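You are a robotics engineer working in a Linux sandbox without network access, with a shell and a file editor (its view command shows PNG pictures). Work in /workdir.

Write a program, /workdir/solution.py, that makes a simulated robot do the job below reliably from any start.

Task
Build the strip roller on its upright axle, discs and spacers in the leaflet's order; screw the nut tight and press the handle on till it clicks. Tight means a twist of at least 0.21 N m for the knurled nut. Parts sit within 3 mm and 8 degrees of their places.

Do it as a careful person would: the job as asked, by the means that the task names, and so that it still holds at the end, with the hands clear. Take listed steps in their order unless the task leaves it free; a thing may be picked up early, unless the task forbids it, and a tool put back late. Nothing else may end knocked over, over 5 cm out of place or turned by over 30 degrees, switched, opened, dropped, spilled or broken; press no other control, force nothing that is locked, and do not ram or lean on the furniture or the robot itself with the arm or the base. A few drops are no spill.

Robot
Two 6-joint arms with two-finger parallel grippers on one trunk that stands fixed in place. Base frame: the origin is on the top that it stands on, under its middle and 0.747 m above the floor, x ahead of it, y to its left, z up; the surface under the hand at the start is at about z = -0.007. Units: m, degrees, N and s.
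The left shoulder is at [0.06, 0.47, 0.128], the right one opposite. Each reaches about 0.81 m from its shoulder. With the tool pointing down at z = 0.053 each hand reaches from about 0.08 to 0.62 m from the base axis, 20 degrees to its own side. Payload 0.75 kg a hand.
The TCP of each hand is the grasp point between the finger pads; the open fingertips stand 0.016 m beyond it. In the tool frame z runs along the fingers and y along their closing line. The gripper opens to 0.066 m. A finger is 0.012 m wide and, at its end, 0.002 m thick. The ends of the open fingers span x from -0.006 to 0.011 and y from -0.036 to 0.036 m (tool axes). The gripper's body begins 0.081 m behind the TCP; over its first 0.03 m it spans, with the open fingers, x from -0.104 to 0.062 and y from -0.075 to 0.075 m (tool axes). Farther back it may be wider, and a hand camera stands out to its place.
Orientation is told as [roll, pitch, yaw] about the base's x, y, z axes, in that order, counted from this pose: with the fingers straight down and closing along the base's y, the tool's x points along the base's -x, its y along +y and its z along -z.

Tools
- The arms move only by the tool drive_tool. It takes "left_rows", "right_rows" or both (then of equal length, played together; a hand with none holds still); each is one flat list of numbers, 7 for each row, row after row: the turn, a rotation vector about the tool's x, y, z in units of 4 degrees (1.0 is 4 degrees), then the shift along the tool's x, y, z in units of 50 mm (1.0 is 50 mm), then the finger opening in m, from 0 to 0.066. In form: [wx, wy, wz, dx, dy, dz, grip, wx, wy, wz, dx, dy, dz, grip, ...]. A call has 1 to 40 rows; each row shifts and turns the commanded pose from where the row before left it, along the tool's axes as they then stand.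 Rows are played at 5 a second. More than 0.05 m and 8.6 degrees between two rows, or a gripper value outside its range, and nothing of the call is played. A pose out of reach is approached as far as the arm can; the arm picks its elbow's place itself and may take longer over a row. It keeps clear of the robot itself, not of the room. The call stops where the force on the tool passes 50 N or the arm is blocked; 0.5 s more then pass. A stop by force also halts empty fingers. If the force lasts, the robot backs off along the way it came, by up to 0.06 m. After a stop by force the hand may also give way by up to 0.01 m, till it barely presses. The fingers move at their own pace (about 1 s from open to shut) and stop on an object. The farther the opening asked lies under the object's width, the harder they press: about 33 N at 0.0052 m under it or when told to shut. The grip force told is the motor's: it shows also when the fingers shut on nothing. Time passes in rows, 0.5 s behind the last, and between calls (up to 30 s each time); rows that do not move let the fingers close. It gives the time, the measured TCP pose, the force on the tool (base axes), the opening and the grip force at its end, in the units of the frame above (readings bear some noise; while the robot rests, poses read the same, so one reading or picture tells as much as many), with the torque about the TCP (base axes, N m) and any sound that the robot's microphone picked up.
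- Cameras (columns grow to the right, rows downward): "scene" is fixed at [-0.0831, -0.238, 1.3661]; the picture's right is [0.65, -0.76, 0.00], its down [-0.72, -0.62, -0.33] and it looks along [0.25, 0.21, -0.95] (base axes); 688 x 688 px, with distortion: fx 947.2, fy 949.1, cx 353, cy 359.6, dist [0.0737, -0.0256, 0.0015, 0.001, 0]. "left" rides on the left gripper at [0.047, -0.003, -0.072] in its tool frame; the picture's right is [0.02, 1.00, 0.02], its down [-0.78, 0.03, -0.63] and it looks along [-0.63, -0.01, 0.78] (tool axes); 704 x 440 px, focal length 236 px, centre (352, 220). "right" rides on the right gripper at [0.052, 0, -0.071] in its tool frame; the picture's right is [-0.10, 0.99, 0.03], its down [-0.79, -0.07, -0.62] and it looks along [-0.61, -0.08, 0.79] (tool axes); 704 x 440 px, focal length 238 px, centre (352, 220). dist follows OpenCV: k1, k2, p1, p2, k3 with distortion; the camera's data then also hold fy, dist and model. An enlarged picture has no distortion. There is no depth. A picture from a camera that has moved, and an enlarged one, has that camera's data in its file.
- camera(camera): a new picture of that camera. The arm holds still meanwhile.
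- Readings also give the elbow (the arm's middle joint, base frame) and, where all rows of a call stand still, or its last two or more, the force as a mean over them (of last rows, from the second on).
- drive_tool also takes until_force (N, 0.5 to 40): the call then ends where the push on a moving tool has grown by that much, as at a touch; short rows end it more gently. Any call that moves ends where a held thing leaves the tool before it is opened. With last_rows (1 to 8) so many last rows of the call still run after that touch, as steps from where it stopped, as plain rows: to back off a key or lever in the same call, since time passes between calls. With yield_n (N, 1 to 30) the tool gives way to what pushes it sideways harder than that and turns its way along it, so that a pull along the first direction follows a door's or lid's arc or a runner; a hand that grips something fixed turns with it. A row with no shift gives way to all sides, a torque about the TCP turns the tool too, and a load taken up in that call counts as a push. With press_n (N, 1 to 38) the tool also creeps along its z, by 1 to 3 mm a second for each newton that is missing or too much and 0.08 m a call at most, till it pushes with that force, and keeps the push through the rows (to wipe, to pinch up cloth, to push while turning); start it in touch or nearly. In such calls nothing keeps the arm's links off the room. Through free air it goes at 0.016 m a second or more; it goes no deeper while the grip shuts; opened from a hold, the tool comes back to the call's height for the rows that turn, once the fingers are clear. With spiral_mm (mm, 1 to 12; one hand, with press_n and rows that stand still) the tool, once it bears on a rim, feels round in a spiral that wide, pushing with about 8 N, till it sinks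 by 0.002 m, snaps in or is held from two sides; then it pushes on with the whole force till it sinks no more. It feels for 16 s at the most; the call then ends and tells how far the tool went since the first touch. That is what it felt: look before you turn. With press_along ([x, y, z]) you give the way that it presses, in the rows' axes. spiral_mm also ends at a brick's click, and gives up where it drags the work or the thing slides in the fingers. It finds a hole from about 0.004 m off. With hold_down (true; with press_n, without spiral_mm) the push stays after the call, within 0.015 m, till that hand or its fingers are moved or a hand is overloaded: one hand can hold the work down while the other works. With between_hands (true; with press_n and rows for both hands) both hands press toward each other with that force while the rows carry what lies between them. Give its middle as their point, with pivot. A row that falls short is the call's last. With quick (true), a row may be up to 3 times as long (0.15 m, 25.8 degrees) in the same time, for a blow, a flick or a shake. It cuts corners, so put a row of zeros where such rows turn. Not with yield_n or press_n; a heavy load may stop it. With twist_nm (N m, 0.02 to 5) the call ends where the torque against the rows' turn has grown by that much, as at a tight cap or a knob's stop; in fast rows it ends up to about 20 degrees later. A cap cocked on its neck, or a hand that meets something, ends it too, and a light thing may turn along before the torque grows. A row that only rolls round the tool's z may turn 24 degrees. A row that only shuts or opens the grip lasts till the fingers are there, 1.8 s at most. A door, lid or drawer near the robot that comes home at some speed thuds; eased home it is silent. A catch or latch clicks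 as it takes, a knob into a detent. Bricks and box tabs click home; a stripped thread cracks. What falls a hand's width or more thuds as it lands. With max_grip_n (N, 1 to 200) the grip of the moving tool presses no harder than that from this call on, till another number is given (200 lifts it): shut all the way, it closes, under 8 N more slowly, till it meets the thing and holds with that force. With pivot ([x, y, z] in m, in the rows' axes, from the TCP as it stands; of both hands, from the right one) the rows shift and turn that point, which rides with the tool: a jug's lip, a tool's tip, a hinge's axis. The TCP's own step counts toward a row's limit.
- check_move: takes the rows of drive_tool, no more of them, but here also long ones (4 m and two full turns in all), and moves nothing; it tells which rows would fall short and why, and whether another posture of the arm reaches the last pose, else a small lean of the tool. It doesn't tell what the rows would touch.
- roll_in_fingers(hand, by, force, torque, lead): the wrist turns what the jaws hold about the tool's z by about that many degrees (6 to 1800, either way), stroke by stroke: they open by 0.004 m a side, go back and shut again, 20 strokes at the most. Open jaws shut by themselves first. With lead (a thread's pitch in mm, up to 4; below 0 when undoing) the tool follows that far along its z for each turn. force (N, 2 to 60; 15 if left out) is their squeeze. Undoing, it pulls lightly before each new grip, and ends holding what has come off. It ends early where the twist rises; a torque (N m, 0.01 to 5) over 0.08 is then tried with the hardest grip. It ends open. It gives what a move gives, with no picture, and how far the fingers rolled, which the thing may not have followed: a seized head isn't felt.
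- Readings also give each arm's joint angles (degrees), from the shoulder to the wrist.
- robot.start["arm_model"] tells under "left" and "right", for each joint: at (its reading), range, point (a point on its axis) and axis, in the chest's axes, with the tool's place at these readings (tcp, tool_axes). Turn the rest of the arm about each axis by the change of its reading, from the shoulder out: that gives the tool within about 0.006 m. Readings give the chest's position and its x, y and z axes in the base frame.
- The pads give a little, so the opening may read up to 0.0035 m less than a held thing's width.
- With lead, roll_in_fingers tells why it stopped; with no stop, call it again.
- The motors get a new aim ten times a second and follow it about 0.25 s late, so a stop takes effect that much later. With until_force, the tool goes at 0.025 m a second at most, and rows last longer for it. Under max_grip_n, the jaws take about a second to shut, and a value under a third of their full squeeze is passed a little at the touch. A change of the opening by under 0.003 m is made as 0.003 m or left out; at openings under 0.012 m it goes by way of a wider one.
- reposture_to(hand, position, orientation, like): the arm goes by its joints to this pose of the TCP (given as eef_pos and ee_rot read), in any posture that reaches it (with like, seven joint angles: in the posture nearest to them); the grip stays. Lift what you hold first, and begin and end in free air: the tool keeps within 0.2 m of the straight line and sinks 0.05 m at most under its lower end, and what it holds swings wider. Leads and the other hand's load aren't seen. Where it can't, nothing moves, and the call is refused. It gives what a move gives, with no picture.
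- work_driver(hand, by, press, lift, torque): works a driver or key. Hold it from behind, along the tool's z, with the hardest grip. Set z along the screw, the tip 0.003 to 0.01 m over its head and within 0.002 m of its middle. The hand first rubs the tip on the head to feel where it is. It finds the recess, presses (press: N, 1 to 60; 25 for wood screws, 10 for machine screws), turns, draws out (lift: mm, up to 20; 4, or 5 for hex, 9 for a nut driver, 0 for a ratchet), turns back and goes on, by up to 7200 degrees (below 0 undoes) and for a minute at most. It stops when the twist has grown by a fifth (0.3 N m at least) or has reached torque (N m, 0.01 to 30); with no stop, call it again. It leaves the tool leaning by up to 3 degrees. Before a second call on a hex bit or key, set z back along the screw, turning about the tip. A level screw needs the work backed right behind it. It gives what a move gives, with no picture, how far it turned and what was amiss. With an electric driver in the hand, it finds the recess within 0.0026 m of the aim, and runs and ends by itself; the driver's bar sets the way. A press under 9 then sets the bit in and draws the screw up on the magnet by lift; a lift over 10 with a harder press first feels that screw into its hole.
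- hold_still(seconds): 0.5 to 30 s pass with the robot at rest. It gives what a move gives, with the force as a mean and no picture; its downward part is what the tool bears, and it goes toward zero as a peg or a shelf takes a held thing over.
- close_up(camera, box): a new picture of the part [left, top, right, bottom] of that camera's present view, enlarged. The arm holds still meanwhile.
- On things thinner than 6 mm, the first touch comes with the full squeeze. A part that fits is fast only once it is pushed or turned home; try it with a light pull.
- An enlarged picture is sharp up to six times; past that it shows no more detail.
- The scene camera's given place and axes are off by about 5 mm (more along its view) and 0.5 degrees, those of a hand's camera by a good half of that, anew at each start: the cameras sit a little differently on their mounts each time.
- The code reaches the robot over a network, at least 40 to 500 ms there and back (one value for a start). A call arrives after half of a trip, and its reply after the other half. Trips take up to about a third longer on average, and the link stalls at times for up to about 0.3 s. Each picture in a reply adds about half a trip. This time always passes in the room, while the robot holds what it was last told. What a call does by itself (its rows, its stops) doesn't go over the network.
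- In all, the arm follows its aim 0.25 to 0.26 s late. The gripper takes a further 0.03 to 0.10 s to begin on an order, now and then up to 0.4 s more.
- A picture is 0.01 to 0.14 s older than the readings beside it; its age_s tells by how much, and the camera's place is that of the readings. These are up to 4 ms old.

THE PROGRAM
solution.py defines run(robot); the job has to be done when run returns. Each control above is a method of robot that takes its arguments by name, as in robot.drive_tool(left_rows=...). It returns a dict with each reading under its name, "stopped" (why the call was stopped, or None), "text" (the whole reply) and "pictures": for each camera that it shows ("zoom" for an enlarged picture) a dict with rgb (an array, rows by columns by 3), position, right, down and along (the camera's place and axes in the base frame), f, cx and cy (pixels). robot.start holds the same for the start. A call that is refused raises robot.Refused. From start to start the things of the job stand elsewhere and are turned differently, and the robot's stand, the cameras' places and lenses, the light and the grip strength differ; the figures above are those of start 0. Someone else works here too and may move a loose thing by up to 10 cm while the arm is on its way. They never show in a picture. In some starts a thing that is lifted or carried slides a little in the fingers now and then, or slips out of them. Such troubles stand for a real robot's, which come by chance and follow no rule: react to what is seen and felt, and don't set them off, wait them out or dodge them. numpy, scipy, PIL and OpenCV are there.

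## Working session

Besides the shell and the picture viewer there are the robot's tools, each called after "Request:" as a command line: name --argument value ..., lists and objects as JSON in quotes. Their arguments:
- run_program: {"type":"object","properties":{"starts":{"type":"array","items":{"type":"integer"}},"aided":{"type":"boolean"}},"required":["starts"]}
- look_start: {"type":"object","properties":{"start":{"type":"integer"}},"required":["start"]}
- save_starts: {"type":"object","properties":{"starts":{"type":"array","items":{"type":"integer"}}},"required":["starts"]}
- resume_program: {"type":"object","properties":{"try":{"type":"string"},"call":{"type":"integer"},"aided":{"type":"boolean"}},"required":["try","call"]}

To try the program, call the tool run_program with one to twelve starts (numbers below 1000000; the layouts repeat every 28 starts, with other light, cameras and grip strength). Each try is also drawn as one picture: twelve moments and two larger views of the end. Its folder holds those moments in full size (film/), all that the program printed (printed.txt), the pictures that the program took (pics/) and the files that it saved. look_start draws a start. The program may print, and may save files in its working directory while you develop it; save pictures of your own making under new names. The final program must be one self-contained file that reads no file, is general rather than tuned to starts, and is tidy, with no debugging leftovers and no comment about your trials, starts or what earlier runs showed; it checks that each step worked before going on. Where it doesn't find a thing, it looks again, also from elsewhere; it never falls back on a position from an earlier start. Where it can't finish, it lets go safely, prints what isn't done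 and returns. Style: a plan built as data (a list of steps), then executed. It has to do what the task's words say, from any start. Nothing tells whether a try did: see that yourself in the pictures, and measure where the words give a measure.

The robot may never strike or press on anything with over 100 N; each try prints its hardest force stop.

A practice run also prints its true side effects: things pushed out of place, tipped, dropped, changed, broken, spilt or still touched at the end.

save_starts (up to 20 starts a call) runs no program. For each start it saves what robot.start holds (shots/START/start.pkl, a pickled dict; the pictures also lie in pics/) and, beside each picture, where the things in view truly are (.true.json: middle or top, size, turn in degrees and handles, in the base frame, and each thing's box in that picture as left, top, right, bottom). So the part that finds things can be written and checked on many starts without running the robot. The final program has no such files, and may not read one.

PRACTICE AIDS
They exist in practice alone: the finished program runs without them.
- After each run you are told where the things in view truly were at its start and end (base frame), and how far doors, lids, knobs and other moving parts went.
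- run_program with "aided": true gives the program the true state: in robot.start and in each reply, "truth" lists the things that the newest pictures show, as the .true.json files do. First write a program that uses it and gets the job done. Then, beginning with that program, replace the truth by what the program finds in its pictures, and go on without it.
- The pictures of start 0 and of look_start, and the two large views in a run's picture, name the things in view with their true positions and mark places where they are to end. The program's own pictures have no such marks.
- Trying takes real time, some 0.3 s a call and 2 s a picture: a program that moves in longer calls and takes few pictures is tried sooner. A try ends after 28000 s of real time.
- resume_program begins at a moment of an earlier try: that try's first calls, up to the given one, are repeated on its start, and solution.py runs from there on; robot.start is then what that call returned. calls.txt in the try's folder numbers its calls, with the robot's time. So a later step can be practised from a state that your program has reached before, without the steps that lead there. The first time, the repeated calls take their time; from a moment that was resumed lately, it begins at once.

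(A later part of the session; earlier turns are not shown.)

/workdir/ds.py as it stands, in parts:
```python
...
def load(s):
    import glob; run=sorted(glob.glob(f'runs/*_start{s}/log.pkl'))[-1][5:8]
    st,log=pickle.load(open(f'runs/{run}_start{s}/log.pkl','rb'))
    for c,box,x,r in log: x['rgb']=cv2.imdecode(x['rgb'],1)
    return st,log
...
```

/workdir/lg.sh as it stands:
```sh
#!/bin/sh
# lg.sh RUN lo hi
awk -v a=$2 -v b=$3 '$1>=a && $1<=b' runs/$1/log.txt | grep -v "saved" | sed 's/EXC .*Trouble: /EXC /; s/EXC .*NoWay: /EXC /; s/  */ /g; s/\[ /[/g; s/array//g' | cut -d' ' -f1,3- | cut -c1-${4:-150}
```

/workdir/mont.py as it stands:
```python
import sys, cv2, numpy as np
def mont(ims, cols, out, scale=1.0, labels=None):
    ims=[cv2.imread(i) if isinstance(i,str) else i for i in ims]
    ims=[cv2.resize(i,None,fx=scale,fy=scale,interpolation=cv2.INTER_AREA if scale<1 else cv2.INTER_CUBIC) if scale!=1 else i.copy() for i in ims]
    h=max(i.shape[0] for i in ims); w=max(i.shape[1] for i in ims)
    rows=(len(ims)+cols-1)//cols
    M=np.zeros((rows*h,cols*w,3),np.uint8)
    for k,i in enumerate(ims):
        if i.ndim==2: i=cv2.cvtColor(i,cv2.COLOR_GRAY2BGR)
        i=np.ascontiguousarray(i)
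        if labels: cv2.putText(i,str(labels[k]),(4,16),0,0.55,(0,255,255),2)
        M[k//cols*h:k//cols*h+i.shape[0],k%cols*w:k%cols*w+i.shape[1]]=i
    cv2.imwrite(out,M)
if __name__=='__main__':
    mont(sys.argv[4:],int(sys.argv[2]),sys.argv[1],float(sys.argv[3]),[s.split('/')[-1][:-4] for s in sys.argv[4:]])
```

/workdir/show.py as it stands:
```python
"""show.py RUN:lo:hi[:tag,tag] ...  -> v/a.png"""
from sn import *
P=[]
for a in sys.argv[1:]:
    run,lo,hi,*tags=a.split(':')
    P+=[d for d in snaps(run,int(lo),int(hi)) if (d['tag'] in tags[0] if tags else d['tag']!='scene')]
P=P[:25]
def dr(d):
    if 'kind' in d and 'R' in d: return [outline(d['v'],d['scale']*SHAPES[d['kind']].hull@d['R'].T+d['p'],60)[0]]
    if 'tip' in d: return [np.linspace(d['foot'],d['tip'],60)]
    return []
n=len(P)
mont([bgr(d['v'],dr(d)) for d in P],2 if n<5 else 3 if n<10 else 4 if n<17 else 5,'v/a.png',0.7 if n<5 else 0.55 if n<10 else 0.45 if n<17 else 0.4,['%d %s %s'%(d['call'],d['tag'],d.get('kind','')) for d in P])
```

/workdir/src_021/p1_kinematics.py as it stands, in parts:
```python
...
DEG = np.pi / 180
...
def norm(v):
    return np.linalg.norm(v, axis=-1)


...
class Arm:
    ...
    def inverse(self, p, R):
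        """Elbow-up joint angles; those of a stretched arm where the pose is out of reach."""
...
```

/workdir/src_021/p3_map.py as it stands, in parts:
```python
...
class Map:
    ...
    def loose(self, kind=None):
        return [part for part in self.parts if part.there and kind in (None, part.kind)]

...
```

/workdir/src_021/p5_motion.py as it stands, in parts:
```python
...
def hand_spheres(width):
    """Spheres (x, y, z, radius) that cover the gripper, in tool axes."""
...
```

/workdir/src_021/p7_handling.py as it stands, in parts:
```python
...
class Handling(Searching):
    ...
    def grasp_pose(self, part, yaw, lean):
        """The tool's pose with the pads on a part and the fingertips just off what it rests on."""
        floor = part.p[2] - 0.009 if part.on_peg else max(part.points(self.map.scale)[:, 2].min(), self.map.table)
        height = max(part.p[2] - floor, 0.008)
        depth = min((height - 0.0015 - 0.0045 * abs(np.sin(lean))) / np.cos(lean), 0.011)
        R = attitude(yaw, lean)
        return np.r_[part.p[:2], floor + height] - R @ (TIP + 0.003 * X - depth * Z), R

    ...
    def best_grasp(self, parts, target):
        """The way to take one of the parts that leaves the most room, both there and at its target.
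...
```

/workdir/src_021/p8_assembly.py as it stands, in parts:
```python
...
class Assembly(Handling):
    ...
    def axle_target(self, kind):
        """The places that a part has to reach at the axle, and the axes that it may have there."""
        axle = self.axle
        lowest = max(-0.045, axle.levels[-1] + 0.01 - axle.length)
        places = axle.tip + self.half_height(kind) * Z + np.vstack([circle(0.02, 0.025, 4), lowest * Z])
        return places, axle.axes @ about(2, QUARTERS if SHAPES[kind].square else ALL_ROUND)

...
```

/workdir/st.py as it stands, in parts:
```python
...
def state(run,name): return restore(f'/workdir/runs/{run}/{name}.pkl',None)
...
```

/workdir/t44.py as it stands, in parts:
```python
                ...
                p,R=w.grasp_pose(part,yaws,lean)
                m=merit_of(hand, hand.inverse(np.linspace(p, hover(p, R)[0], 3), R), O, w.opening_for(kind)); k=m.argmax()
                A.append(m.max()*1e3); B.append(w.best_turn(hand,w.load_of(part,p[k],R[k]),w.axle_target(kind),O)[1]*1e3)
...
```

```bash
cd /workdir && export OMP_NUM_THREADS=1 OPENBLAS_NUM_THREADS=1 && sed -i 's/hand.inverse(np.linspace(p, hover(p, R)\[0\], 3), R)/np.linspace(hand.inverse(p,R),hand.inverse(*hand.hover(p,R)),3)/' t44.py && python3 t44.py 021_start70:t18:handle 021_start73:t18:handle; ./lg.sh 021_start73 950 995 130 | grep "seek\|found"; python3 - <<'E'
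import cv2,numpy as np,glob
a=cv2.imread('/workdir/v/a.png')
import pickle
ims=[pickle.load(open(f'/workdir/runs/021_start{s}/start.pkl','rb'))['pictures']['scene']['rgb'][:,:,::-1] for s in (70,73)]
ims=[cv2.resize(i,(620,620)) for i in ims]
cv2.imwrite('/workdir/v/a.png',np.vstack([a,np.hstack(ims)]))
E
```

```text
021_start70:t18:handle [380. -34. 234.] 16
[522. -96.   6.] [-78.  62.   0.]
  l   .   .   .   .   .   .   .   .   .   .   .   .   .   .   .   .   . 
     19  18  18  17  17  16  15  15  15  15  12   3  -6 -32 -40 -44 -45
  l   .   .   .   .   .   .   .   .   .   .   .   .   .   .   .   . -77 
    -63 -53 -22   0  10  16  15  15  16  16  17  17  18  18  18  17  15
  r   . -75 -50 -39 -35 -16   .   .   .   .   .   .   .   .   .   .   . 
     18  18  18  17  17  17  16  16  15  15  12   3  -6 -33 -41 -44 -46
  r   .   .   .   .   .   .   .   .   .  -5  -5  -4 -15 -61   .   .   . 
    -64 -53 -22   0  10  16  16  16  17  17  17  17  18  18  18  18  18
021_start73:t18:handle [349. 114. 256.] 16
[491. 201.   9.] [12. 99.  0.]
  l -42 -36 -23 -16 -18 -16 -12  -6  -4  -5  -7  -9 -21 -27 -18 -41 -75 
     18  18  18  17  17  16  16  16  15  15  13   4  -4 -22 -34 -37   .
  l -23 -15 -25 -19  -6  -4  -3  -6 -12 -16 -18 -16 -16 -22 -36 -43 -36 
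    -79 -64 -30  -2   7  16  16  16  17  17  17  17  18  18  18  18  18
  r   .   .   .   .   .   .   .   .   .   .   .   .   .   .   .   .   . 
      .  15  17  18  17  16  15  14  14  13  11   .   .   .   .   .   .
  r   .   .   .   .   .   .   .   .   .   .   .   .   .   .   .   .   . 
      .   .   .   .   .  14  14  15  15  16  16  17  16  15   .   .   .
965 seek [340.4 232.3 28.7] [349.6 173.8 45.8] [99.7 -7.6 0. ] 0.64
967 found [348.3 169.9 25.2] [-88. 19.2 43.4] 0.56
969 seek [198.1 324.4 28.7] [208.1 364.7 22. ] [0. 0. 100.] 0.18
971 seek [283.5 388. 28.7] [239.2 421.5 64.2] [0. 0. 100.] 0.25
973 seek [265.5 240.9 28.7] [308.7 175. 77.3] [-13. 57.8 80.5] 0.69
975 found [308.4 184.5 88.8] [-7.1 -99.8 0. ] 0.32
977 seek [207.6 396.5 28.7] [215.8 437.4 54.1] [0. 0. 100.] 0.23
979 seek [274.9 313.9 28.7] [290.2 347.3 28.1] [0. 0. 100.] 0.09
981 seek [339. 128.9 28.7] [349.9 174.5 40. ] [-98.4 11.7 13.3] 0.77
983 found [348.3 168.5 17.8] [-92.2 18.5 34. ] 0.58
985 seek [491.1 201. 28.7] [433.7 243. 50.3] [52.7 28.3 80.1] 0.95
988 found [424.9 251.4 22.7] [67.3 74. 0. ] 0.52
990 seek [437.5 162.5 28.7] [368.9 160.6 19.2] [-43. -0. 90.3] 0.77
992 found [359.2 161. -0.8] [-99.7 7.1 -0.4] 0.8
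```

View /workdir/v/a.png

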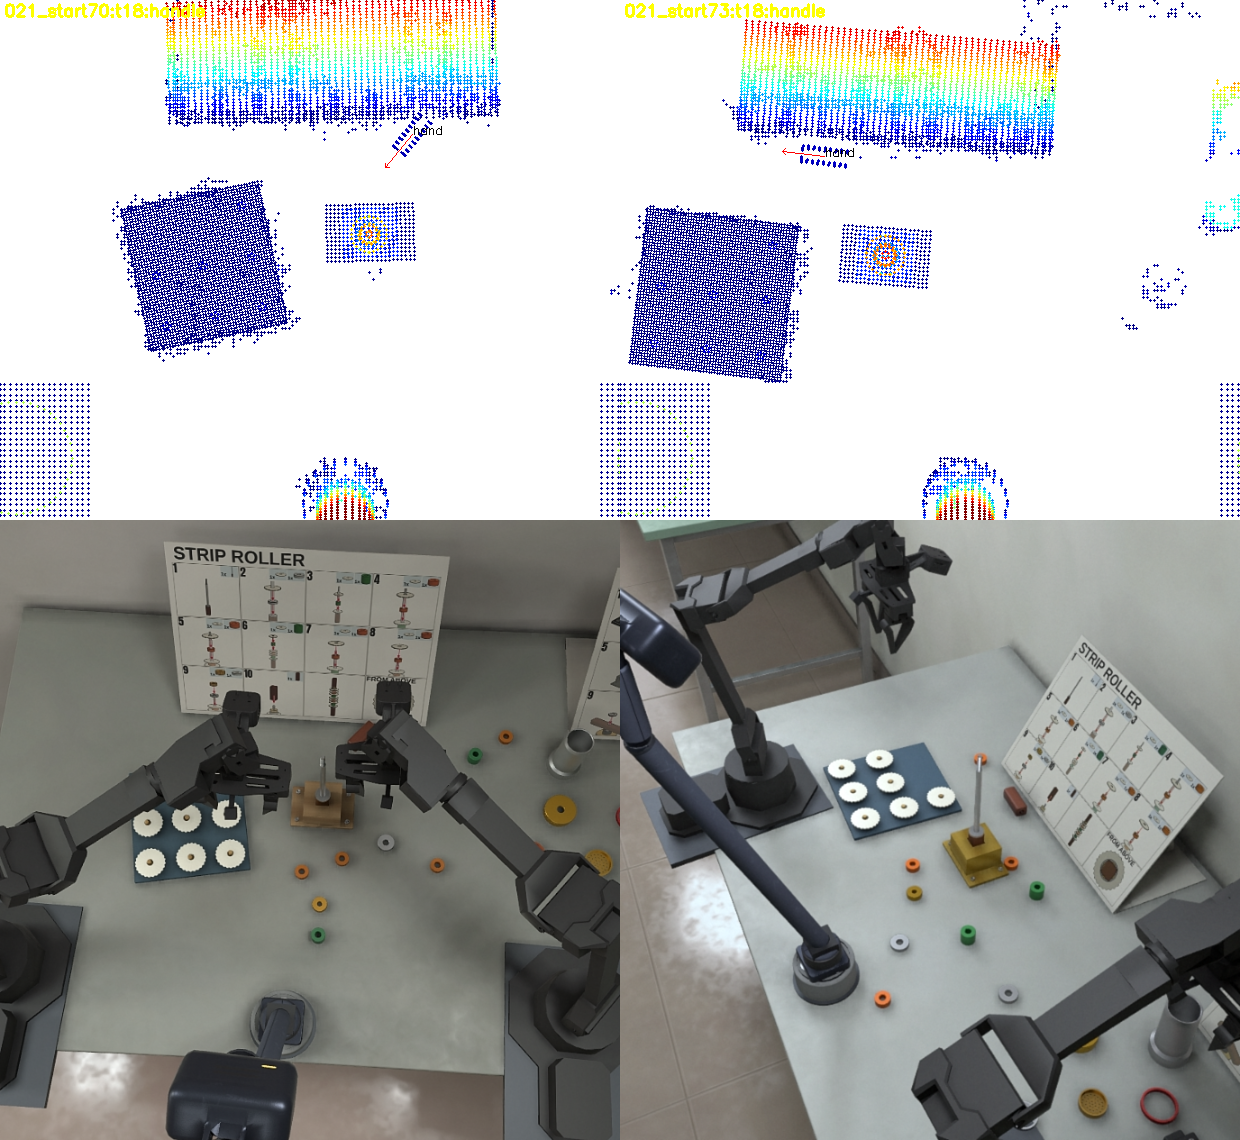

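```bash
cd /workdir && export OMP_NUM_THREADS=1 OPENBLAS_NUM_THREADS=1 && python3 show.py 021_start73:952:952:place 021_start73:981:994:seek,found,place;  sed -n '/^SHAPES/,/^}/p;/^class Shape/,/^SHAPES/p' src/p2_vision.py | head -90
```

```text
class Shape:
    """A part with a bore along its z axis, centred on its middle."""
    radius: float
    height: float
    bore: float
    mouth: float  # the bore's radius where it meets a face
    colour: str
    bevel: tuple = (0.0005, 0.0005)  # the width and depth of the outer edges' bevel
    ripple: float = 0.0  # how far the outline strays from a smooth one
    teeth: int = 0
    square: bool = False

    @property
    def weights(self):
        """How much brightness and the two colour tones count toward its edges."""
        return np.array([1.0 if self.colour == "plain" else 0.25, 1.0, 1.0], np.float32)

    @cached_property
    def hull(self):
        half, rings = self.height / 2, []
        for inset, z in ((self.bevel[0], half), (0, half - self.bevel[1])):
            ring = circle(self.radius - inset)
            if self.square:
                ring = circle(0.4 * self.radius - inset) @ about(2, 0.01)
                ring += np.sign(ring) * 0.6 * self.radius
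            rings += [ring + z * Z, ring - z * Z]
        return np.vstack(rings)

    @cached_property
    def surface(self):
        rim, half = self.hull[96:144:2] * [1, 1, 0], self.height / 2
        return np.vstack([rim + z * Z for z in lattice([-half], [half], 0.008)] + [rim[::2] / 2 + half * Z])

    @cached_property
    def toothed_rim(self):
        corners = circle(1.0, 0.0, 2 * self.teeth) * (self.radius + np.tile([[TOOTH], [-TOOTH]], (self.teeth, 1)))
        return np.hstack([corners, (corners + np.roll(corners, -1, axis=0)) / 2]).reshape(-1, 3)


SHAPES = {
SHAPES = {
    "disc": Shape(0.0272, 0.005, 0.0062, 0.0063, "plain", (0.018, 0.0014), ripple=0.0006, teeth=24),
    "narrow spacer": Shape(0.013, 0.012, 0.0058, 0.0065, "orange"),
    "wide spacer": Shape(0.013, 0.024, 0.0058, 0.0065, "green"),
    "collar": Shape(0.016, 0.008, 0.0058, 0.0065, "plain"),
    "nut": Shape(0.0138, 0.011, 0.0045, 0.0049, "yellow", ripple=0.0001),
    "handle": Shape(0.012, 0.0627, 0.005, 0.0055, "brown", (0.0018, 0.0018), ripple=0.0002, square=True),
}
```

View /workdir/v/a.png

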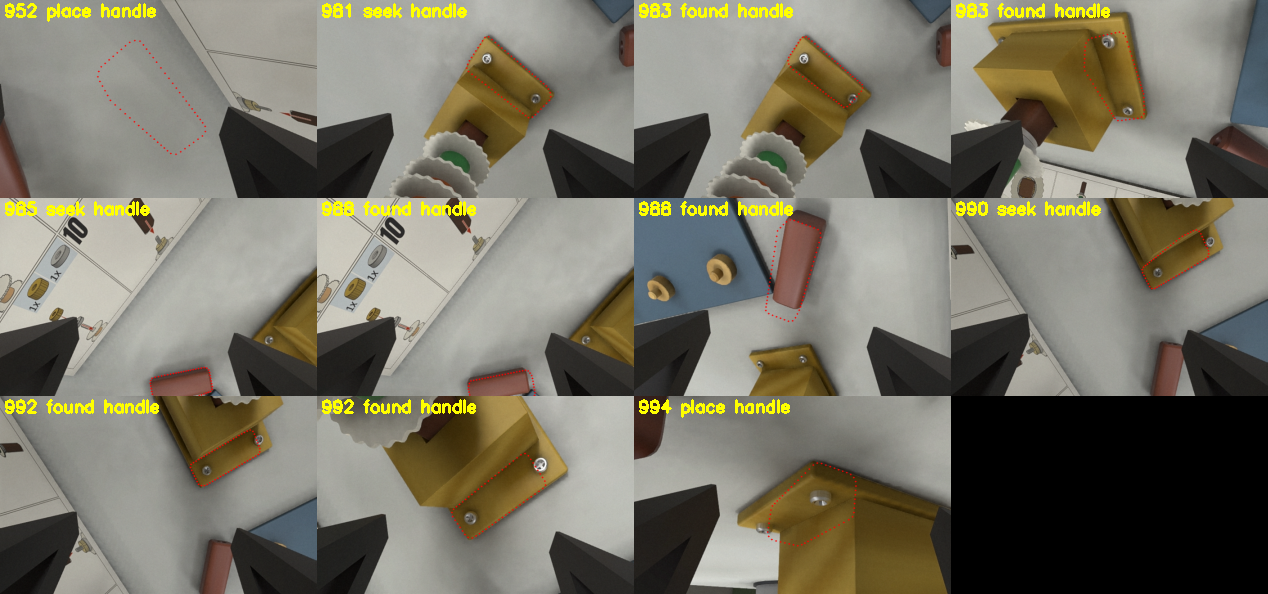

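```bash
cd /workdir && sed -n '58,152p;163,460p' src/p2_vision.py
```

```text
# A wedge that holds one finger, in tool axes, with y counted from the finger's inner face.
FINGER_WEDGE = np.array([[-0.003, -0.001, 0.017], [0.009, -0.001, 0.017], [-0.003, 0.004, 0.017],
                         [0.009, 0.004, 0.017], [-0.024, -0.002, -0.066], [0.032, -0.001, -0.066],
                         [-0.024, 0.04, -0.066], [0.024, 0.025, -0.05]])
TONES = np.array([[1 / 3, 1, 0.5], [1 / 3, -1, 0.5], [1 / 3, 0, -1]], np.float32)


class View:
    """A picture, and where its camera stood according to the present calibration."""

    def __init__(self, carrier, picture):
        self.carrier, self.picture, self.key = carrier, picture, object()
        self.reading = carrier.reading_of(picture)
        self.rgb = np.asarray(picture["rgb"])
        self.f = picture["f"]
        self.centre = np.array([picture["cx"], picture["cy"]]) - 0.5
        self.size = np.array(self.rgb.shape[1::-1])
        self.width = carrier.width
        self.update()

    def update(self):
        self.c, self.C = self.carrier.camera_pose(self.reading)
        return self

    @property
    def tool(self):
        return self.carrier.forward(self.carrier.joints_at(self.reading))

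    def local(self, points):
        return (points - self.c) @ self.C

    def project(self, points):
        v = self.local(points)
        return v[..., :2] / np.maximum(v[..., 2:], 1e-3) * self.f + self.centre

    def rays(self, pixels):
        v = (np.asarray(pixels) - self.centre) / self.f
        return unit(np.concatenate([v, np.ones_like(v[..., :1])], axis=-1) @ self.C.T)

    def on_plane(self, pixels, z):
        d = self.rays(pixels)
        return self.c + d * (z - self.c[2]) / np.minimum(d[..., 2:], -1e-3)

    def shows(self, pixels, margin=0):
        return np.all((pixels >= margin) & (pixels <= self.size - 1 - margin), axis=-1)

    @cached_property
    def fingers(self):
        """The pixels that the hand's own fingers cover."""
        mask = np.zeros(self.rgb.shape[:2], np.uint8)
        for side in (-1, 1) if self.width is not None else ():
            p, R = self.tool
            corners = (FINGER_WEDGE + self.width / 2 * Y) * [1, side, 1] @ R.T + p
            cv2.fillConvexPoly(mask, cv2.convexHull(self.update().project(corners).astype(np.int32)), 1)
        return mask > 0

    def sees(self, points):
        """Whether points lie in the picture and not behind a finger."""
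        pixels = self.project(points)
        seen = self.shows(pixels, 2)
        if self.width is None:
            return seen
        p, R = self.tool
        u = (pixels * seen[..., None]).astype(int)
        return seen & ~(self.fingers[u[..., 1], u[..., 0]] & (np.abs((points - p) @ R[:, 1]) > self.width / 2 + 0.004))

    def pixel_size(self, point):
        return max(self.local(point)[2], 1e-3) / self.f

    @property
    @lru_cache(maxsize=6)
    def tones(self):
        """White-balanced log brightness, red against green, and yellow against blue."""
        image = cv2.GaussianBlur(self.rgb.astype(np.float32), (0, 0), 0.7) / self.carrier.white
        return np.log(image + 10).astype(np.float32) @ TONES

    def sample(self, pixels):
        grid = np.asarray(pixels, np.float32).reshape(-1, pixels.shape[-2], 2)
        values = cv2.remap(self.tones, grid, None, cv2.INTER_LINEAR, borderMode=cv2.BORDER_REPLICATE)
        return values.reshape(pixels.shape[:-1] + (3,))


def white_of(views):
    """The colour that a camera gives the grey table top."""
    grid = box_points([0.1, -0.4, 0], [0.55, 0.4, 0], 0.015)
    colours = []
    for view in views:
        u = view.project(grid[view.sees(grid)]).astype(int)
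        colours.append(cv2.blur(view.rgb, (5, 5))[u[:, 1], u[:, 0]] + 1.0)
    colours = np.vstack(colours)
    level = colours.mean(axis=1)
    return np.median((colours / level[:, None])[level > 0.6 * np.percentile(level, 85)], axis=0)


def blobs(view, colour):
    """Connected patches of one colour family, each as an array of pixels."""
    labels, _ = ndimage.label(colour_mask(view.tones, colour))
    for index, where in enumerate(ndimage.find_objects(labels), 1):
        rows, columns = np.nonzero(labels[where] == index)
        if len(rows) >= 6:
            yield np.c_[columns + where[1].start, rows + where[0].start].astype(float)


# ----------------------------------------------------------------------------- fitting edges

def outline(view, points, count):
    """Evenly spaced points on the outline of a convex body, with outward picture normals."""
    pixels = view.project(points)
    order = cv2.convexHull(pixels.astype(np.float32), returnPoints=False)[:, 0]
    order = np.r_[order, order[0]]
    steps = np.diff(pixels[order], axis=0)
    along = np.r_[0, np.cumsum(norm(steps) + 1e-9)]
    at = (np.arange(count) + 0.5) / count * along[-1]
    k = np.searchsorted(along, at) - 1
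    share = ((at - along[k]) / (along[k + 1] - along[k]))[:, None]
    return (points[order[k]] * (1 - share) + points[order[k + 1]] * share,
            unit(steps[k][:, ::-1] * [1, -1]))


def segment(view, a, b, count):
    """Points along a straight edge, with their picture normals."""
    points = np.linspace(a, b, count)
    return points, unit((view.project(points + 1e-3 * (b - a)) - view.project(points))[:, ::-1] * [1, -1])


def loop(view, corners, keep=...):
    """The middles of a closed line's pieces, with their picture normals."""
    following = np.roll(corners, -1, axis=0)
    normals = unit((view.project(following) - view.project(corners))[:, ::-1] * [1, -1])
    return (corners + following)[keep] / 2, normals[keep]


OUTLINE, FACE, TEETH = range(3)


def part_edges(view, shape, scale, p, R, detail):
    """The edges that a camera sees of a part: its outline alone, its nearer face too, or even its teeth."""
    def placed(points):
        return scale * points @ R.T + p

    eye = (view.c - p) @ R / scale
    outward = np.sign(eye[2]) * Z
    face = shape.height / 2 * outward
    pieces = [outline(view, placed(shape.hull), 101)]
    if detail != OUTLINE and not shape.square and unit(eye - face) @ outward > 0.15:
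        rim = shape.toothed_rim if detail == TEETH else circle(shape.radius - shape.bevel[0], 0.0, 72)
        near = np.sum(unit(rim) * unit((eye - rim) * [1, 1, 0]), axis=1) > 0.5
        if detail == TEETH:
            edge = face - shape.bevel[1] * outward
            pieces = [loop(view, placed(rim + edge)), loop(view, placed(rim - edge), near)]
        elif not shape.teeth:
            pieces.append(loop(view, placed(rim + face), near))
        pieces.append(loop(view, placed(circle(shape.mouth, 0.0, 32) + face)))
    return tuple(map(np.vstack, zip(*pieces)))


def find_edges(view, pixels, normals, reach, weights):
    """The most likely edge within reach pixels across each sample, and how far it can be trusted (0 to 1)."""
    step = max(0.25, reach / 40)
    half, lag = int(np.ceil(reach / step)), int(np.ceil(1.0 / step))
    offsets = np.arange(-half - lag, half + lag + 1) * step
    line = pixels[:, None] + offsets[None, :, None] * normals[:, None]
    tones = sum(view.sample(line + k * normals[:, None, ::-1] * [1, -1]) for k in (-1, 0, 1)) / 3
    rows, offsets = np.arange(len(pixels)), offsets[lag + 1:-lag - 1]

    def peak(values, preference):
        strength = norm((values[:, 2 * lag:] - values[:, :-2 * lag]) * weights)
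        before, at, after = strength[:, :-2], strength[:, 1:-1], strength[:, 2:]
        peaks = at * (at >= before) * (at >= after)
        k = np.argmax(peaks * preference, axis=1)
        nudge = np.clip(0.5 * (after - before) / np.maximum(2 * at - before - after, 1e-6), -1, 1)
        return k, offsets[k] + step * nudge[rows, k], peaks[rows, k]

    k, offset, strength = peak(tones, np.exp(-(offsets / reach) ** 2))
    # On a log scale a blurred edge seems shifted to its dark side, so it is placed on a linear one.
    linear = np.exp((tones - tones[rows, k + lag + 1, None]) @ np.linalg.inv(TONES)) @ TONES
    offset = peak(linear, 1 / (1 + ((offsets - offset[:, None]) / (2 * lag * step)) ** 4))[1]
    found = pixels + offset[:, None] * normals
    return found, np.clip(strength / 0.05 - 0.5, 0, 1) * view.shows(found, 2)


def fit_edges(views, model, spread, reach, weights=1.0, ripple=0.0):
    """Adjusts a few parameters from zero till the model's edges lie on the pictures' edges.

    model(view, x) gives a function from parameters to sample points, and the samples' normals.
    Returns the parameters and the share of the samples in view that found their edge.
    """
    spread = np.asarray(spread, float)
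    x, support = np.zeros(len(spread)), 0.0
    for span in np.maximum(np.geomspace(reach, 0.0005, 4), 0.0005 + 2.5 * ripple).repeat(2):
        rows, gaps, trust, tolerance, shown = [], [], [], [], 0
        for view in views:
            place, normals = model(view, x)
            points = place(x)
            pixels, size = view.project(points), view.pixel_size(points.mean(axis=0))
            found, good = find_edges(view, pixels, normals, max(span / size, 2.0), weights)
            moves = [view.project(place(x + 0.01 * d)) - pixels for d in np.diag(spread)]
            rows.append(100 * np.sum(np.array(moves) * normals, axis=2).T)
            gaps.append(np.sum((found - pixels) * normals, axis=1))
            seen = view.sees(points)
            trust.append(good * seen)
            tolerance.append(np.full(len(good), max(0.4 * span / size, 0.6)))
            shown += seen.sum()
        J, gap, trust, tolerance = np.vstack(rows), *map(np.concatenate, (gaps, trust, tolerance))
        step = np.zeros(len(x))
        for _ in range(6):
            w = trust / (tolerance ** 2 + (gap - J @ step) ** 2)
            step = np.linalg.solve(J.T * w @ J + np.eye(len(x)), J.T @ (w * gap) - x / spread)
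        x = x + step * spread
        support = np.sum(trust * (np.abs(gap - J @ step) < 1.5 * tolerance)) / max(shown, 0.6 * len(gap))
    return x, support


def fit_part(views, kind, scale, p, R, reach, shifts=np.eye(3) * 0.02, turns=(), detail=OUTLINE):
    """Fits a part's edges, free to shift along and turn about the given vectors."""
    shape = SHAPES[kind]
    shifts, turns = np.reshape(shifts, (-1, 3)), np.reshape(turns, (-1, 3))

    def pose(x):
        return p + x[:len(shifts)] @ shifts, rot(x[len(shifts):] @ turns) @ R

    def model(view, x):
        c, C = pose(x)
        points, normals = part_edges(view, shape, scale, c, C, detail)
        body = (points - c) @ C

        def place(y):
            c, C = pose(y)
            return body @ C.T + c
        return place, normals

    ripple = shape.ripple * (detail != TEETH)
    x, support = fit_edges(views, model, np.ones(len(shifts) + len(turns)), reach, shape.weights, ripple)
    return *pose(x), support


def ranked(fits):
    """Poses given as (place, axes, score), the best first."""
    return sorted(fits, key=lambda fit: -fit[2])


def best_of(fits):
    return max(fits, key=lambda fit: fit[2], default=(np.zeros(3), np.eye(3), 0.0))


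def fit_closely(views, kind, scale, poses, shifts, turns=()):
    """The best fit of all that near cameras see of a part, begun at any of the poses."""
    fits = [fit_part(views, kind, scale, p, R, 0.003, shifts, turns, detail)
            for p, R, *_ in poses for detail in (OUTLINE, FACE)]
    if not SHAPES[kind].teeth or not fits:
        return best_of(fit_part(views, kind, scale, p, R, 0.001, shifts, turns, FACE) for p, R, _ in fits)
    spins = about(2, np.arange(4) / 4 * 2 * np.pi / SHAPES[kind].teeth)
    for reach, count in ((0.0022, 6), (0.0015, 2)):
        fits = [fit_part(views, kind, scale, p, R @ spin, reach, shifts, [*turns, 0.05 * R[:, 2]], TEETH)
                for p, R, _ in ranked(fits)[:count] for spin in spins]
    (p, spun, support), R = best_of(fits), poses[0][1]
    return p, swing(R[:, 2], spun[:, 2]) @ R, support


def seek_part(views, kind, scale, places, turns, count=1):
    """Tries a part's edges in all turns at all places; gives the best poses with their scores."""
    if not len(places):
        return []
    shape, middle, scores = SHAPES[kind], places.mean(axis=0), np.zeros((len(turns), len(places)))
    for (k, R), view in itertools.product(enumerate(turns), views):
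        points, normals = (samples[::3] for samples in part_edges(view, shape, scale, middle, R, FACE))
        pixels, step = view.project(points - middle + places[:, None]), normals * 0.0016 / view.pixel_size(middle)
        one, other = view.sample(pixels - step), view.sample(pixels + step)
        edge = np.tanh(norm((one - other) * shape.weights) / 0.15) * view.shows(pixels)
        scores[k] += np.mean(edge * (colour_mask(one, shape.colour) | colour_mask(other, shape.colour)), axis=1)
    order = np.argsort(-scores.max(axis=1))[:count]
    return [(places[scores[k].argmax()], turns[k], scores[k].max() / len(views)) for k in order]


# ----------------------------------------------------------------------------- finding parts

TABLE_LOW, TABLE_HIGH = np.array([-0.06, -0.55]), np.array([0.72, 0.68])


def on_table(point):
    return np.all((point[..., :2] > TABLE_LOW) & (point[..., :2] < TABLE_HIGH), axis=-1)


def ring_candidates(view, wanted):
    """Places where two concentric circles show, for each wanted (kind, scale, top height)."""
    cell = 0.001
    xs, ys = (np.arange(a, b, cell, dtype=np.float32) for a, b in zip(TABLE_LOW, TABLE_HIGH))
    coarse = view.shows(view.project(np.dstack(np.meshgrid(xs[::10], ys[::10], 0.0, indexing="ij"))))
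    if coarse.sum() < 20:
        return
    xs, ys = (v[10 * k.min():10 * k.max() + 10] for v, k in zip((xs, ys), np.nonzero(coarse)))
    pixels = view.project(np.dstack(np.meshgrid(xs, ys, 0.0, indexing="ij")))
    image = cv2.GaussianBlur(view.sample(pixels)[..., 0], (0, 0), 0.6)
    gx, gy = np.gradient(image)
    weight = view.shows(pixels, 2) / (gx ** 2 + gy ** 2 + 0.012 ** 2)
    for kind, scale, top in wanted:
        shape = SHAPES[kind]
        grow = scale * view.c[2] / (view.c[2] - top) / cell
        half = int(shape.radius * grow) + 4
        i, j = np.mgrid[-half:half + 1, -half:half + 1]
        bands = [np.exp(-0.5 * ((np.hypot(i, j) - r * grow) / 0.7) ** 2) for r in (shape.radius, shape.bore)]
        kernel = sum(b / b.sum() for b in bands) / 2 * np.exp(2j * np.arctan2(j, i))
        score = (cv2.filter2D((gx ** 2 - gy ** 2) * weight, -1, kernel.real)
                 + cv2.filter2D(2 * gx * gy * weight, -1, kernel.imag))
        for a, b in np.argwhere((score > 0.42) & (score == cv2.dilate(score, np.ones((21, 21))))):
            yield kind, scale, view.on_plane(pixels[a, b], top) - scale * shape.height / 2 * Z, score[a, b]


def yellowness(tones):
    """0 for red, 1 for yellow, whatever the brightness."""
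    red, blue = np.exp(tones[..., 1]), np.exp(tones[..., 1] / 2 - tones[..., 2])
    return (1 - blue) / np.maximum(red - blue, 1e-3)


def face_tones(view, kind, scale, p, R=np.eye(3)):
    shape = SHAPES[kind]
    ring = circle((shape.radius + shape.bore) / 2, shape.height / 2, 24)
    return view.sample(view.project(scale * ring @ R.T + p))


def has_colour(view, kind, scale, p, R=np.eye(3)):
    """Whether the part's top face is evenly of its colour, and its bore stands out from it."""
    shape = SHAPES[kind]
    face = face_tones(view, kind, scale, p, R)
    middle = np.median(face, axis=0)
    inside = np.vstack([circle(k * shape.bore, shape.height / 2, 12) for k in (0.3, 0.7)])
    bore = view.sample(view.project(scale * inside @ R.T + p))
    uneven, contrast = (np.percentile(norm(t - middle), 75) for t in (face, bore))
    uneven -= 0.2 * norm(middle[1:])  # blur bleeds a strong colour into what is around it
    return colour_mask(face, shape.colour).mean() > 0.8 and uneven < 0.15 and contrast > max(0.06, 1.5 * uneven)


def align_to_blobs(view, marks, doubt):
    """Pairs known coloured places with patches in a picture whose camera may be turned by doubt.

    marks holds (point, colour, area in square metres); the result maps their indices to rays.
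    """
    seen = [(colour, b) for colour in ("orange", "green") for b in blobs(view, colour)]
    if len(seen) < 2 or len(marks) < 2:
        return {}
    rays = view.rays([b.mean(axis=0) for _, b in seen])
    solid = np.array([len(b) for _, b in seen]) * (rays @ view.C[:, 2]) ** 3 / view.f ** 2
    offsets = np.array([m[0] for m in marks]) - view.c
    aims = unit(offsets)
    ratio = solid * (norm(offsets) ** 2 / [m[2] for m in marks])[:, None]
    alike = np.array([[(m[1] == "green") == (c == "green") for c, _ in seen] for m in marks])
    alike &= (ratio > 0.35) & (ratio < 2.2) & (aims @ rays.T > np.cos(3 * doubt))
    best, best_score = {}, 0.0
    for (i, a), (j, b) in itertools.combinations(np.argwhere(alike), 2):
        apart = norm(aims[i] - aims[j])
        if apart < 0.1 or abs(apart - norm(rays[a] - rays[b])) > 0.03:
            continue
        turn = Rotation.align_vectors(rays[[a, b]], aims[[i, j]])[0]
        miss = np.where(alike, norm(turn.apply(aims)[:, None] - rays), 1.0)
        score = np.exp(-(miss.min(axis=1) / 0.025) ** 2).sum() - 0.2 * (turn.magnitude() / doubt) ** 2
        if score > best_score:
            best = {k: rays[row.argmin()] for k, row in enumerate(miss) if row.min() < 0.03}
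            best_score = score
    return best


# The straight pieces of a fingertip's outline, as (x, z) on the plane of its inner face.
FINGER_OUTLINE = np.array([[[-0.0015, 0.016], [0.0075, 0.016]],
                           [[-0.00215, 0.015], [-0.0055, -0.007]],
                           [[0.0099, 0.012], [0.0156, -0.007]]])


def camera_shift(arm, views):
    """How far the hand's camera sits from its given place, judged by the open fingertips."""
    view = View(arm, dict(views[0].picture, rgb=np.mean([v.rgb for v in views], axis=0)))
    view.c, view.C = arm.mount
    edges = [np.insert(piece, 1, side * OPEN / 2, axis=1) for side in (-1, 1) for piece in FINGER_OUTLINE]
    points, normals = map(np.vstack, zip(*(segment(view, a, b, 16) for a, b in edges)))
    inward = np.repeat(np.tile([-Z, X, -X], (2, 1)), 16, axis=0) * 0.0015
    shifts = lattice([-0.012, -0.02, -0.012], [0.012, 0.02, 0.012], 0.001) * [1, 0.5, 1]

    def contrast(shift):
        outside, inside = (view.sample(view.project(points + k * inward - shift[..., None, :])) for k in (-1, 1))
        return np.minimum(outside - inside, 0.6)[..., 0].sum(axis=-1)

    rough = shifts.reshape(-1, 3)[np.argmax([contrast(layer) for layer in shifts])]
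    fine, support = fit_edges([view], lambda *_: (lambda x: points - rough - x, normals), [0.003] * 3, 0.001)
    return rough + fine, support
```

```bash
cd /workdir && ./lg.sh 021_start72 725 790 150 | grep -v seat; echo;  ./lg.sh 021_start75 660 705 150 | grep -v seat; echo;  ./lg.sh 021_start80 620 665 150 | grep -v seat; echo; ./lg.sh 021_start73 572 597 | grep -v axle;  ./lg.sh 021_start75 420 447
```

```text
731 stroke 7.91 27.4 [-0.5 -1.4 0.9] [5.8 -8.8 3.3] [16. 5. 13.] [([0.341, 0.099, 0.243], 129.0, 0)]
739 stroke 6.4 27.7 [0.3 -0.8 -0.9] [10.1 -14.3 5.8] [21. 11. 6.] [([0.342, 0.1, 0.241], 169.0, 0)]
747 stroke 5.53 28.0 [0.8 -1.7 -0.4] [10.3 -12.3 6.8] [20. 16. 13.] [([0.342, 0.099, 0.24], -150.0, 1)]
755 stroke 4.59 27.4 [0.1 -0.7 0.1] [9.8 -11.5 6.6] [32. 15. 10.] [([0.343, 0.099, 0.239], -110.0, 1)]
762 drive_tool ['stopped in row 3 (left hand): the torque grew by the amount asked; the commanded pose is now the measured one']
764 EXC the nut has not run down its thread
765 strokes left [107. -213.] 0.0
774 stroke 3.26 27.7 [0.1 -1.1 0.6] [8.8 -13. 7.1] [-7. 30. 9.] [([0.341, 0.099, 0.238], -73.0, 0)]
781 stroke 2.28 28.0 [0.5 -0.9 -0.3] [6. -10.2 0.5] [-25. 16. 14.] [([0.34, 0.101, 0.237], -34.0, 0)]
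788 drive_tool ['stopped in row 10 (left hand): the torque grew by the amount asked; the commanded pose is now the measured one']
790 strokes left [107. -213.] 0.0

665 stroke 7.66 25.0 [-0.7 0.8 -0.8] [-5.9 -15.9 -0.9] [22. -15. 11.] [([0.384, -0.064, 0.218], 110.0, 0)]
671 stroke 7.17 25.0 [0.5 -0.5 -0.2] [-5.8 -14.8 -6. ] [9. -2. 14.] [([0.384, -0.064, 0.218], -50.0, 0)]
676 stroke 6.73 25.4 [0.4 0.5 0.6] [-5.6 -14.5 0.5] [10. -17. 13.] [([0.385, -0.064, 0.217], 150.0, 0)]
681 drive_tool ['stopped in row 24 (right hand): the torque grew by the amount asked; the commanded pose is now the measured one']
684 EXC the nut has not run down its thread
685 strokes right [131.2 -28.8] 35.0
696 stroke 5.73 25.4 [-0.6 -0.4 -0.3] [-5.6 -12.6 -3.3] [22. 12. 17.] [([0.383, -0.064, 0.216], -152.0, 0)]
704 stroke 5.33 25.0 [1.3 0.1 0.5] [-4.9 -10.8 0.5] [-14. 14. 21.] [([0.385, -0.064, 0.216], 48.0, 0)]

622 strokes left [27.1 -132.9] 45.0
636 stroke 8.77 28.5 [-0.4 -0.3 0.7] [-12.2 9.3 -1.8] [-5. -14. 19.] [([0.369, 0.061, 0.243], -139.0, 0)]
642 drive_tool ['stopped in row 3 (left hand): the torque grew by the amount asked; the commanded pose is now the measured one']
644 EXC the nut has not run down its thread
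645 strokes left [27.1 -132.9] 45.0
659 stroke 8.23 28.1 [-0.8 0.9 0.7] [-11.2 9. -0.4] [-7. -31. 21.] [([0.369, 0.062, 0.243], 61.0, 0)]

572 drive_tool ["left hand out of reach, approached as far as the arm can: row 2 (row 2: the arm would meet the robot's body; short by 0.006 m and 0.0
573 drive_tool ["left hand out of reach, approached as far as the arm can: row 2 (row 2: the arm would meet the robot's body; short by 0.006 m and 0.0
574 drive_tool ["left hand out of reach, approached as far as the arm can: row 2 (row 2: the arm would meet the robot's body; short by 0.007 m and 0.0
575 drive_tool ["left hand out of reach, approached as far as the arm can: row 2 (row 2: the arm would meet the robot's body; short by 0.008 m and 0.0
576 drive_tool ["left hand out of reach, approached as far as the arm can: row 2 (row 2: the arm would meet the robot's body; short by 0.008 m and 0.0
577 drive_tool ["left hand out of reach, approached as far as the arm can: row 2 (row 2: the arm would meet the robot's body; short by 0.008 m and 0.0
578 drive_tool ["left hand out of reach, approached as far as the arm can: row 2 (row 2: the arm would meet the robot's body; short by 0.007 m and 0.0
579 drive_tool ["left hand out of reach, approached as far as the arm can: row 2 (row 2: the arm would meet the robot's body; short by 0.007 m and 0.0
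580 drive_tool ["left hand out of reach, approached as far as the arm can: row 2 (row 2: the arm would meet the robot's body; short by 0.008 m and 0.0
581 drive_tool ["left hand out of reach, approached as far as the arm can: row 2 (row 2: the arm would meet the robot's body; short by 0.008 m and 0.0
582 drive_tool ["left hand out of reach, approached as far as the arm can: row 2 (row 2: the arm would meet the robot's body; short by 0.008 m and 0.0
583 place [0.2 0.3 -0.3] 0.97
583 at [-0.2 -1.9 20.6] [-0.2 -1.7 3.9]
583 EXC the fingers did not get around the disc
584 pick disc [224.1 443.7 17.5] left 250.0 35.0 66 18.38
587 place [0.1 1.1 0.5] 0.99
591 place [-0.2 0. -0.1] 0.97
591 at [0.1 -0.1 0.5] [-4.2 -2.7 3. ]
595 load [-0.3 0.1 0.5] [0. -0.1 -0. ] 0.99 55.0
421 place [0.3 -0.2 -0.1] 0.89
423 drive_tool ["right hand out of reach, approached as far as the arm can: row 3 (row 3: the arm would meet the robot's body; short by 0.008 m and 0.
424 drive_tool ["right hand out of reach, approached as far as the arm can: row 2 (row 2: the arm would meet the robot's body; short by 0.006 m and 0.
425 drive_tool ["right hand out of reach, approached as far as the arm can: row 2 (row 2: the arm would meet the robot's body; short by 0.005 m and 0.
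426 drive_tool ["right hand out of reach, approached as far as the arm can: row 2 (row 2: the arm would meet the robot's body; short by 0.006 m and 0.
427 drive_tool ["right hand out of reach, approached as far as the arm can: row 2 (row 2: the arm would meet the robot's body; short by 0.005 m and 0.
428 drive_tool ["right hand out of reach, approached as far as the arm can: row 2 (row 2: the arm would meet the robot's body; short by 0.005 m and 0.
429 drive_tool ["right hand out of reach, approached as far as the arm can: row 2 (row 2: the arm would meet the robot's body; short by 0.005 m and 0.
430 drive_tool ["right hand out of reach, approached as far as the arm can: row 2 (row 2: the arm would meet the robot's body; short by 0.005 m and 0.
431 drive_tool ["right hand out of reach, approached as far as the arm can: row 2 (row 2: the arm would meet the robot's body; short by 0.005 m and 0.
432 place [0. 0.1 0.2] 0.95
432 at [-0.4 0. 13.3] [-1.2 0.2 4.4]
432 EXC the fingers did not get around the wide spacer
434 pick wide spacer [127.8 -330.7 8.2] right 290.0 35.0 42 18.29
436 place [-0.2 -0. 0.1] 0.92
440 place [0.3 -0.3 -0. ] 0.93
440 at [-0. -0.1 -0.1] [1.8 1.9 3.2]
444 load [-0.3 -0.1 -0.1] [0.1 0.3 -0.1] 0.96 22.7
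```

```bash
cd /workdir && for s in 70 71 72 73 74 75 76 77 78 79 80 81; do ./lg.sh 021_start$s 0 2000 200 | grep "stroke \|tight\|torque grew" | tail -n 30 | awk -v s=$s '/stroke /{g=$3; n++} /grew/{r=$6} /tight/{if(!h){print s, "last gap",g,"n",n,"row",r; h=1}; sub(/\] [0-9.]+ \[.*\(\[[-0-9.]+, [-0-9.]+, /,"] z "); print "   ",$0}' | cut -c1-130; done
```

```text
70 last gap 1.35 n 14 row 12
    757 tight 13.22 [18.5 17.8 23.3 35.5 37.4 35.3 32.1] z 0.211], 121.0, 0)]
    767 tight 13.22 [21.9 7.1 11.4 30.1 41.8] z 0.211], 120.0, 0)]
71 last gap 1.49 n 13 row 11
    736 tight 13.91 [20.1 24.6 28.1 16.9 17.8 18.5 34.4] z 0.209], 90.0, 0)]
    744 tight 13.91 [30.9 36.9 38.8] z 0.209], 80.0, 0)]
72 last gap 2.28 n 8 row 10
    828 tight 9.61 [19.8 26. 23.4 24.5 33.9 34.8 35.7] z 0.236], -119.0, 0)]
    836 tight 9.61 [34.5 46.4] z 0.236], -125.0, 0)]
73 last gap 3.8 n 4 row 11
    745 tight 12.86 [-0.3 -2.3 0.2 -0. 3. 1.3 2.1 4.5 7.3 -1.7 2.5 -1.9] z 0.232], 149.0, 0)]
    765 tight 12.86 [6.1 7.9 -0.9 2.3 2.7 1. 4.4 1.8 3.6 3.7 5.5 3.6] z 0.232], 102.0, 0)]
    783 tight 12.86 [-3.2 0.3 2.4 0.4 -2.2 2.8 1.7 -3.4 3.9 3.1 -1.2 5. ] z 0.232], 54.0, 0)]
    801 tight 12.86 [4. -4.6 -2.1 -1.5 5.1 4.9 1.5 1.7 1.7 -1.7 5.4 6.5] z 0.232], 6.0, 0)]
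    819 tight 12.86 [-0.8 0.9 3.6 -2.8 8. 3.7 2. 1.5 -1.3 2.5 4.7 -1.1] z 0.231], -43.0, 0)]
    838 tight 12.86 [-2.3 -0.9 -2.2 -0.2 1.9 5.8 1.9 7.6 -4.4 5.5 4.1 4.3] z 0.231], -90.0, 0)]
    857 tight 12.86 [6.2 4. 2.1 3. -2.9 2. -0.1 -0.3 -2.4 3.9 3.7 0.5] z 0.231], -137.0, 0)]
    874 tight 12.86 [2.1 3.8 1.4 2.5 3.1 -2.8 -1.2 -0.1 5.4 2.1 -2.6 0.4] z 0.231], 174.0, 0)]
    891 tight 12.86 [5.4 5.6 1. 1.4 2.8 0.7 3.3 0.8 2.6 0.4 -4.4 3.3] z 0.231], 127.0, 0)]
    907 tight 12.86 [6.4 2.8 -1.8 3. 3.6 -0.3 1.1 1.7 -0.9 1.6 -3.3 -3.2] z 0.231], 79.0, 0)]
    926 tight 12.86 [7.3 -2.7 5.3 4.1 -0.5 7.8 6.2 8.4 7.2 7.7 14. 15.5] z 0.231], 32.0, 0)]
    938 tight 12.86 [7.3 16.3 23. 34.9 31.3 34.1 46.5] z 0.231], 5.0, 1)]
    948 tight 12.86 [48.8] z 0.23], 4.0, 0)]
74 last gap 1.97 n 14 row 
    764 tight 13.39 [7.8 13.1 2.7 16.1 19.2 27.4 37.1 34.7 41.2] z 0.237], 28.0, 0)]
    771 tight 13.39 [22. 33.7 39.2] z 0.237], 23.0, 0)]
75 last gap 2.15 n 11 row 7
    791 tight 13.23 [-5.3 -8.5 -6.9 -2.9 0.4 -2.6 2. 1.3 6.4 -0.5 2.9 2.4] z 0.213], 84.0, 0)]
    808 tight 13.23 [-5.5 -8. -9.9 0.4 -0.4 -0.1 1.1 4.3 3.8 1.5 4.6 4.8] z 0.212], 36.0, 0)]
    824 tight 13.23 [-3.7 -7. -1.3 -0.6 0.9 -0.1 3.7 1.4 1.3 0.9 4.3 10. ] z 0.212], -12.0, 1)]
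    841 tight 13.23 [-5.7 -4.3 -4.8 -2.6 -2.2 -1. 1.6 1.1 4.3 4. 5.8 10.6] z 0.212], -60.0, 0)]
    857 tight 13.23 [-5.3 -1.6 0.4 6.8 16.4 14.3 19.5 20.6 30.3 34.6 40.9] z 0.212], -102.0, 0)]
    865 tight 13.23 [28.3 29.6 31.2 47.3] z 0.212], -118.0, 0)]
76 last gap 1.73 n 17 row 6
    714 tight 12.5 [16.1 16.7 19. 25.8 34.7 40.8] z 0.237], -145.0, 0)]
    725 tight 12.5 [35.4 35.6 36.9 33.9 25.2 19.7 21.1] z 0.237], -152.0, 0)]
77 last gap 1.65 n 11 row 
    747 tight 13.51 [-0.8 -0.6 0.6 1.1 -2.6 4.7 5.6 4.3 8.1 11. 7.1 5.4] z 0.212], 141.0, 0)]
    763 tight 13.51 [0.9 0.8 1.4 1. 9.8 1.6 0.8 6.2 9.9 9.4 6.9 9.5] z 0.212], 93.0, 0)]
    780 tight 13.51 [-2. 0.5 4.3 4.9 7.4 13.9 15.1 18.3 22.1 27.8 36.8 44.1] z 0.212], 46.0, 0)]
    787 tight 13.51 [28.9 32.4 43.9] z 0.212], 41.0, 0)]
78 last gap 0.74 n 17 row 3
    830 tight 15.57 [32. 35.1 40.1] z 0.242], 134.0, 0)]
    838 tight 15.57 [39.2] z 0.242], 133.0, 0)]
79 last gap 1.75 n 16 row 16
    722 tight 14.15 [20.4 23.5 25. 30.5 25.2 14.3 10.4 31.3] z 0.232], -33.0, 0)]
    730 tight 14.15 [28.4 27.6 35.9 40.5] z 0.232], -44.0, 0)]
    738 tight 14.15 [14.9 9.9 31.2 43.1] z 0.232], -44.0, 0)]
80 last gap 1.49 n 14 row 3
    768 tight 12.5 [32.5 43.3] z 0.236], -32.0, 0)]
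    775 tight 12.5 [45.9] z 0.236], -34.0, 0)]
81 last gap 1.4 n 7 row 3
    746 tight 12.73 [31. 37.3 43.5] z 0.205], -153.0, 0)]
    756 tight 12.73 [16.6 23.9 42.4] z 0.205], -154.0, 0)]
```

```bash
cd /workdir && export OMP_NUM_THREADS=1 OPENBLAS_NUM_THREADS=1 && grep -l crack runs/02*/log.txt; grep -c "meet the robot\|out of reach" runs/021*/log.txt | grep -v ":0"; ./lg.sh 021_start73 560 572 | grep pick; ./lg.sh 021_start75 410 422 | grep pick; cat > t55.py <<'E'
from st import *
for run,name,kind,pp,yaw,lean,up in [('021_start73','t13','disc',[224,443],None,None,0.0206),('021_start75','t8','wide spacer',[128,-331],None,None,0.0133)]:
    w=state(run,name)
    part=min(w.map.loose(kind),key=lambda p:norm(p.p[:2]*1e3-pp)); g=w.best_grasp([part],w.axle_target(kind)); h=g.hand
    p,R=w.grasp_pose(part,g.yaw,g.lean); p=p+up*Z
    S=hand_spheres(g.opening); C=p+S[:,:3]@R.T
    print(run,g.yaw/DEG,g.lean/DEG,h.inverse(p,R)/DEG)
    for s,c in zip(S,C):
        r=norm((c-h.shoulder)[:2])
        if r-s[3]<0.125: print('  ',s*1e3,'r',round(r*1e3),'z',round(c[2]*1e3))
E
python3 t55.py
```

```text
runs/021_start73/log.txt:18
runs/021_start75/log.txt:9
562 pick disc [223.6 444. 17.7] left 90.0 35.0 66 18.38
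418 pick wide spacer [127.4 -330.5 8.2] right 320.0 35.0 42 17.33
021_start73 90.0 35.0 [ -41.3   -8.3  145.9   27.4   69.5 -147.3]
   [ 3. 36. 12.  5.] r 130 z 37
   [ 3.  37.6  5.   6.6] r 129 z 42
   [ 3.  39.7 -4.   8.7] r 128 z 50
   [  3.   42.4 -16.   11.4] r 128 z 60
   [  3.   45.9 -31.   14.9] r 128 z 72
   [  3.   50.3 -50.   19.3] r 128 z 87
   [  3.   54.9 -70.   23.9] r 130 z 104
   [-15.  58. -98.  22.] r 128 z 137
   [ 12.  58. -98.  22.] r 142 z 122
021_start75 320.0 35.0 [ 95.8  -4.8 147.7 -25.9  66.1 152.6]
   [  3.  -25.8   5.    6.6] r 130 z 23
   [  3.  -27.8  -4.    8.7] r 130 z 31
   [  3.  -30.6 -16.   11.4] r 130 z 41
   [  3.  -34.1 -31.   14.9] r 131 z 53
   [  3.  -38.4 -50.   19.3] r 132 z 68
   [  3.  -43.  -70.   23.9] r 135 z 85
   [-15. -58. -98.  22.] r 124 z 118
   [ 12. -58. -98.  22.] r 140 z 103
   [ -83.    0. -108.   29.] r 154 z 165
```

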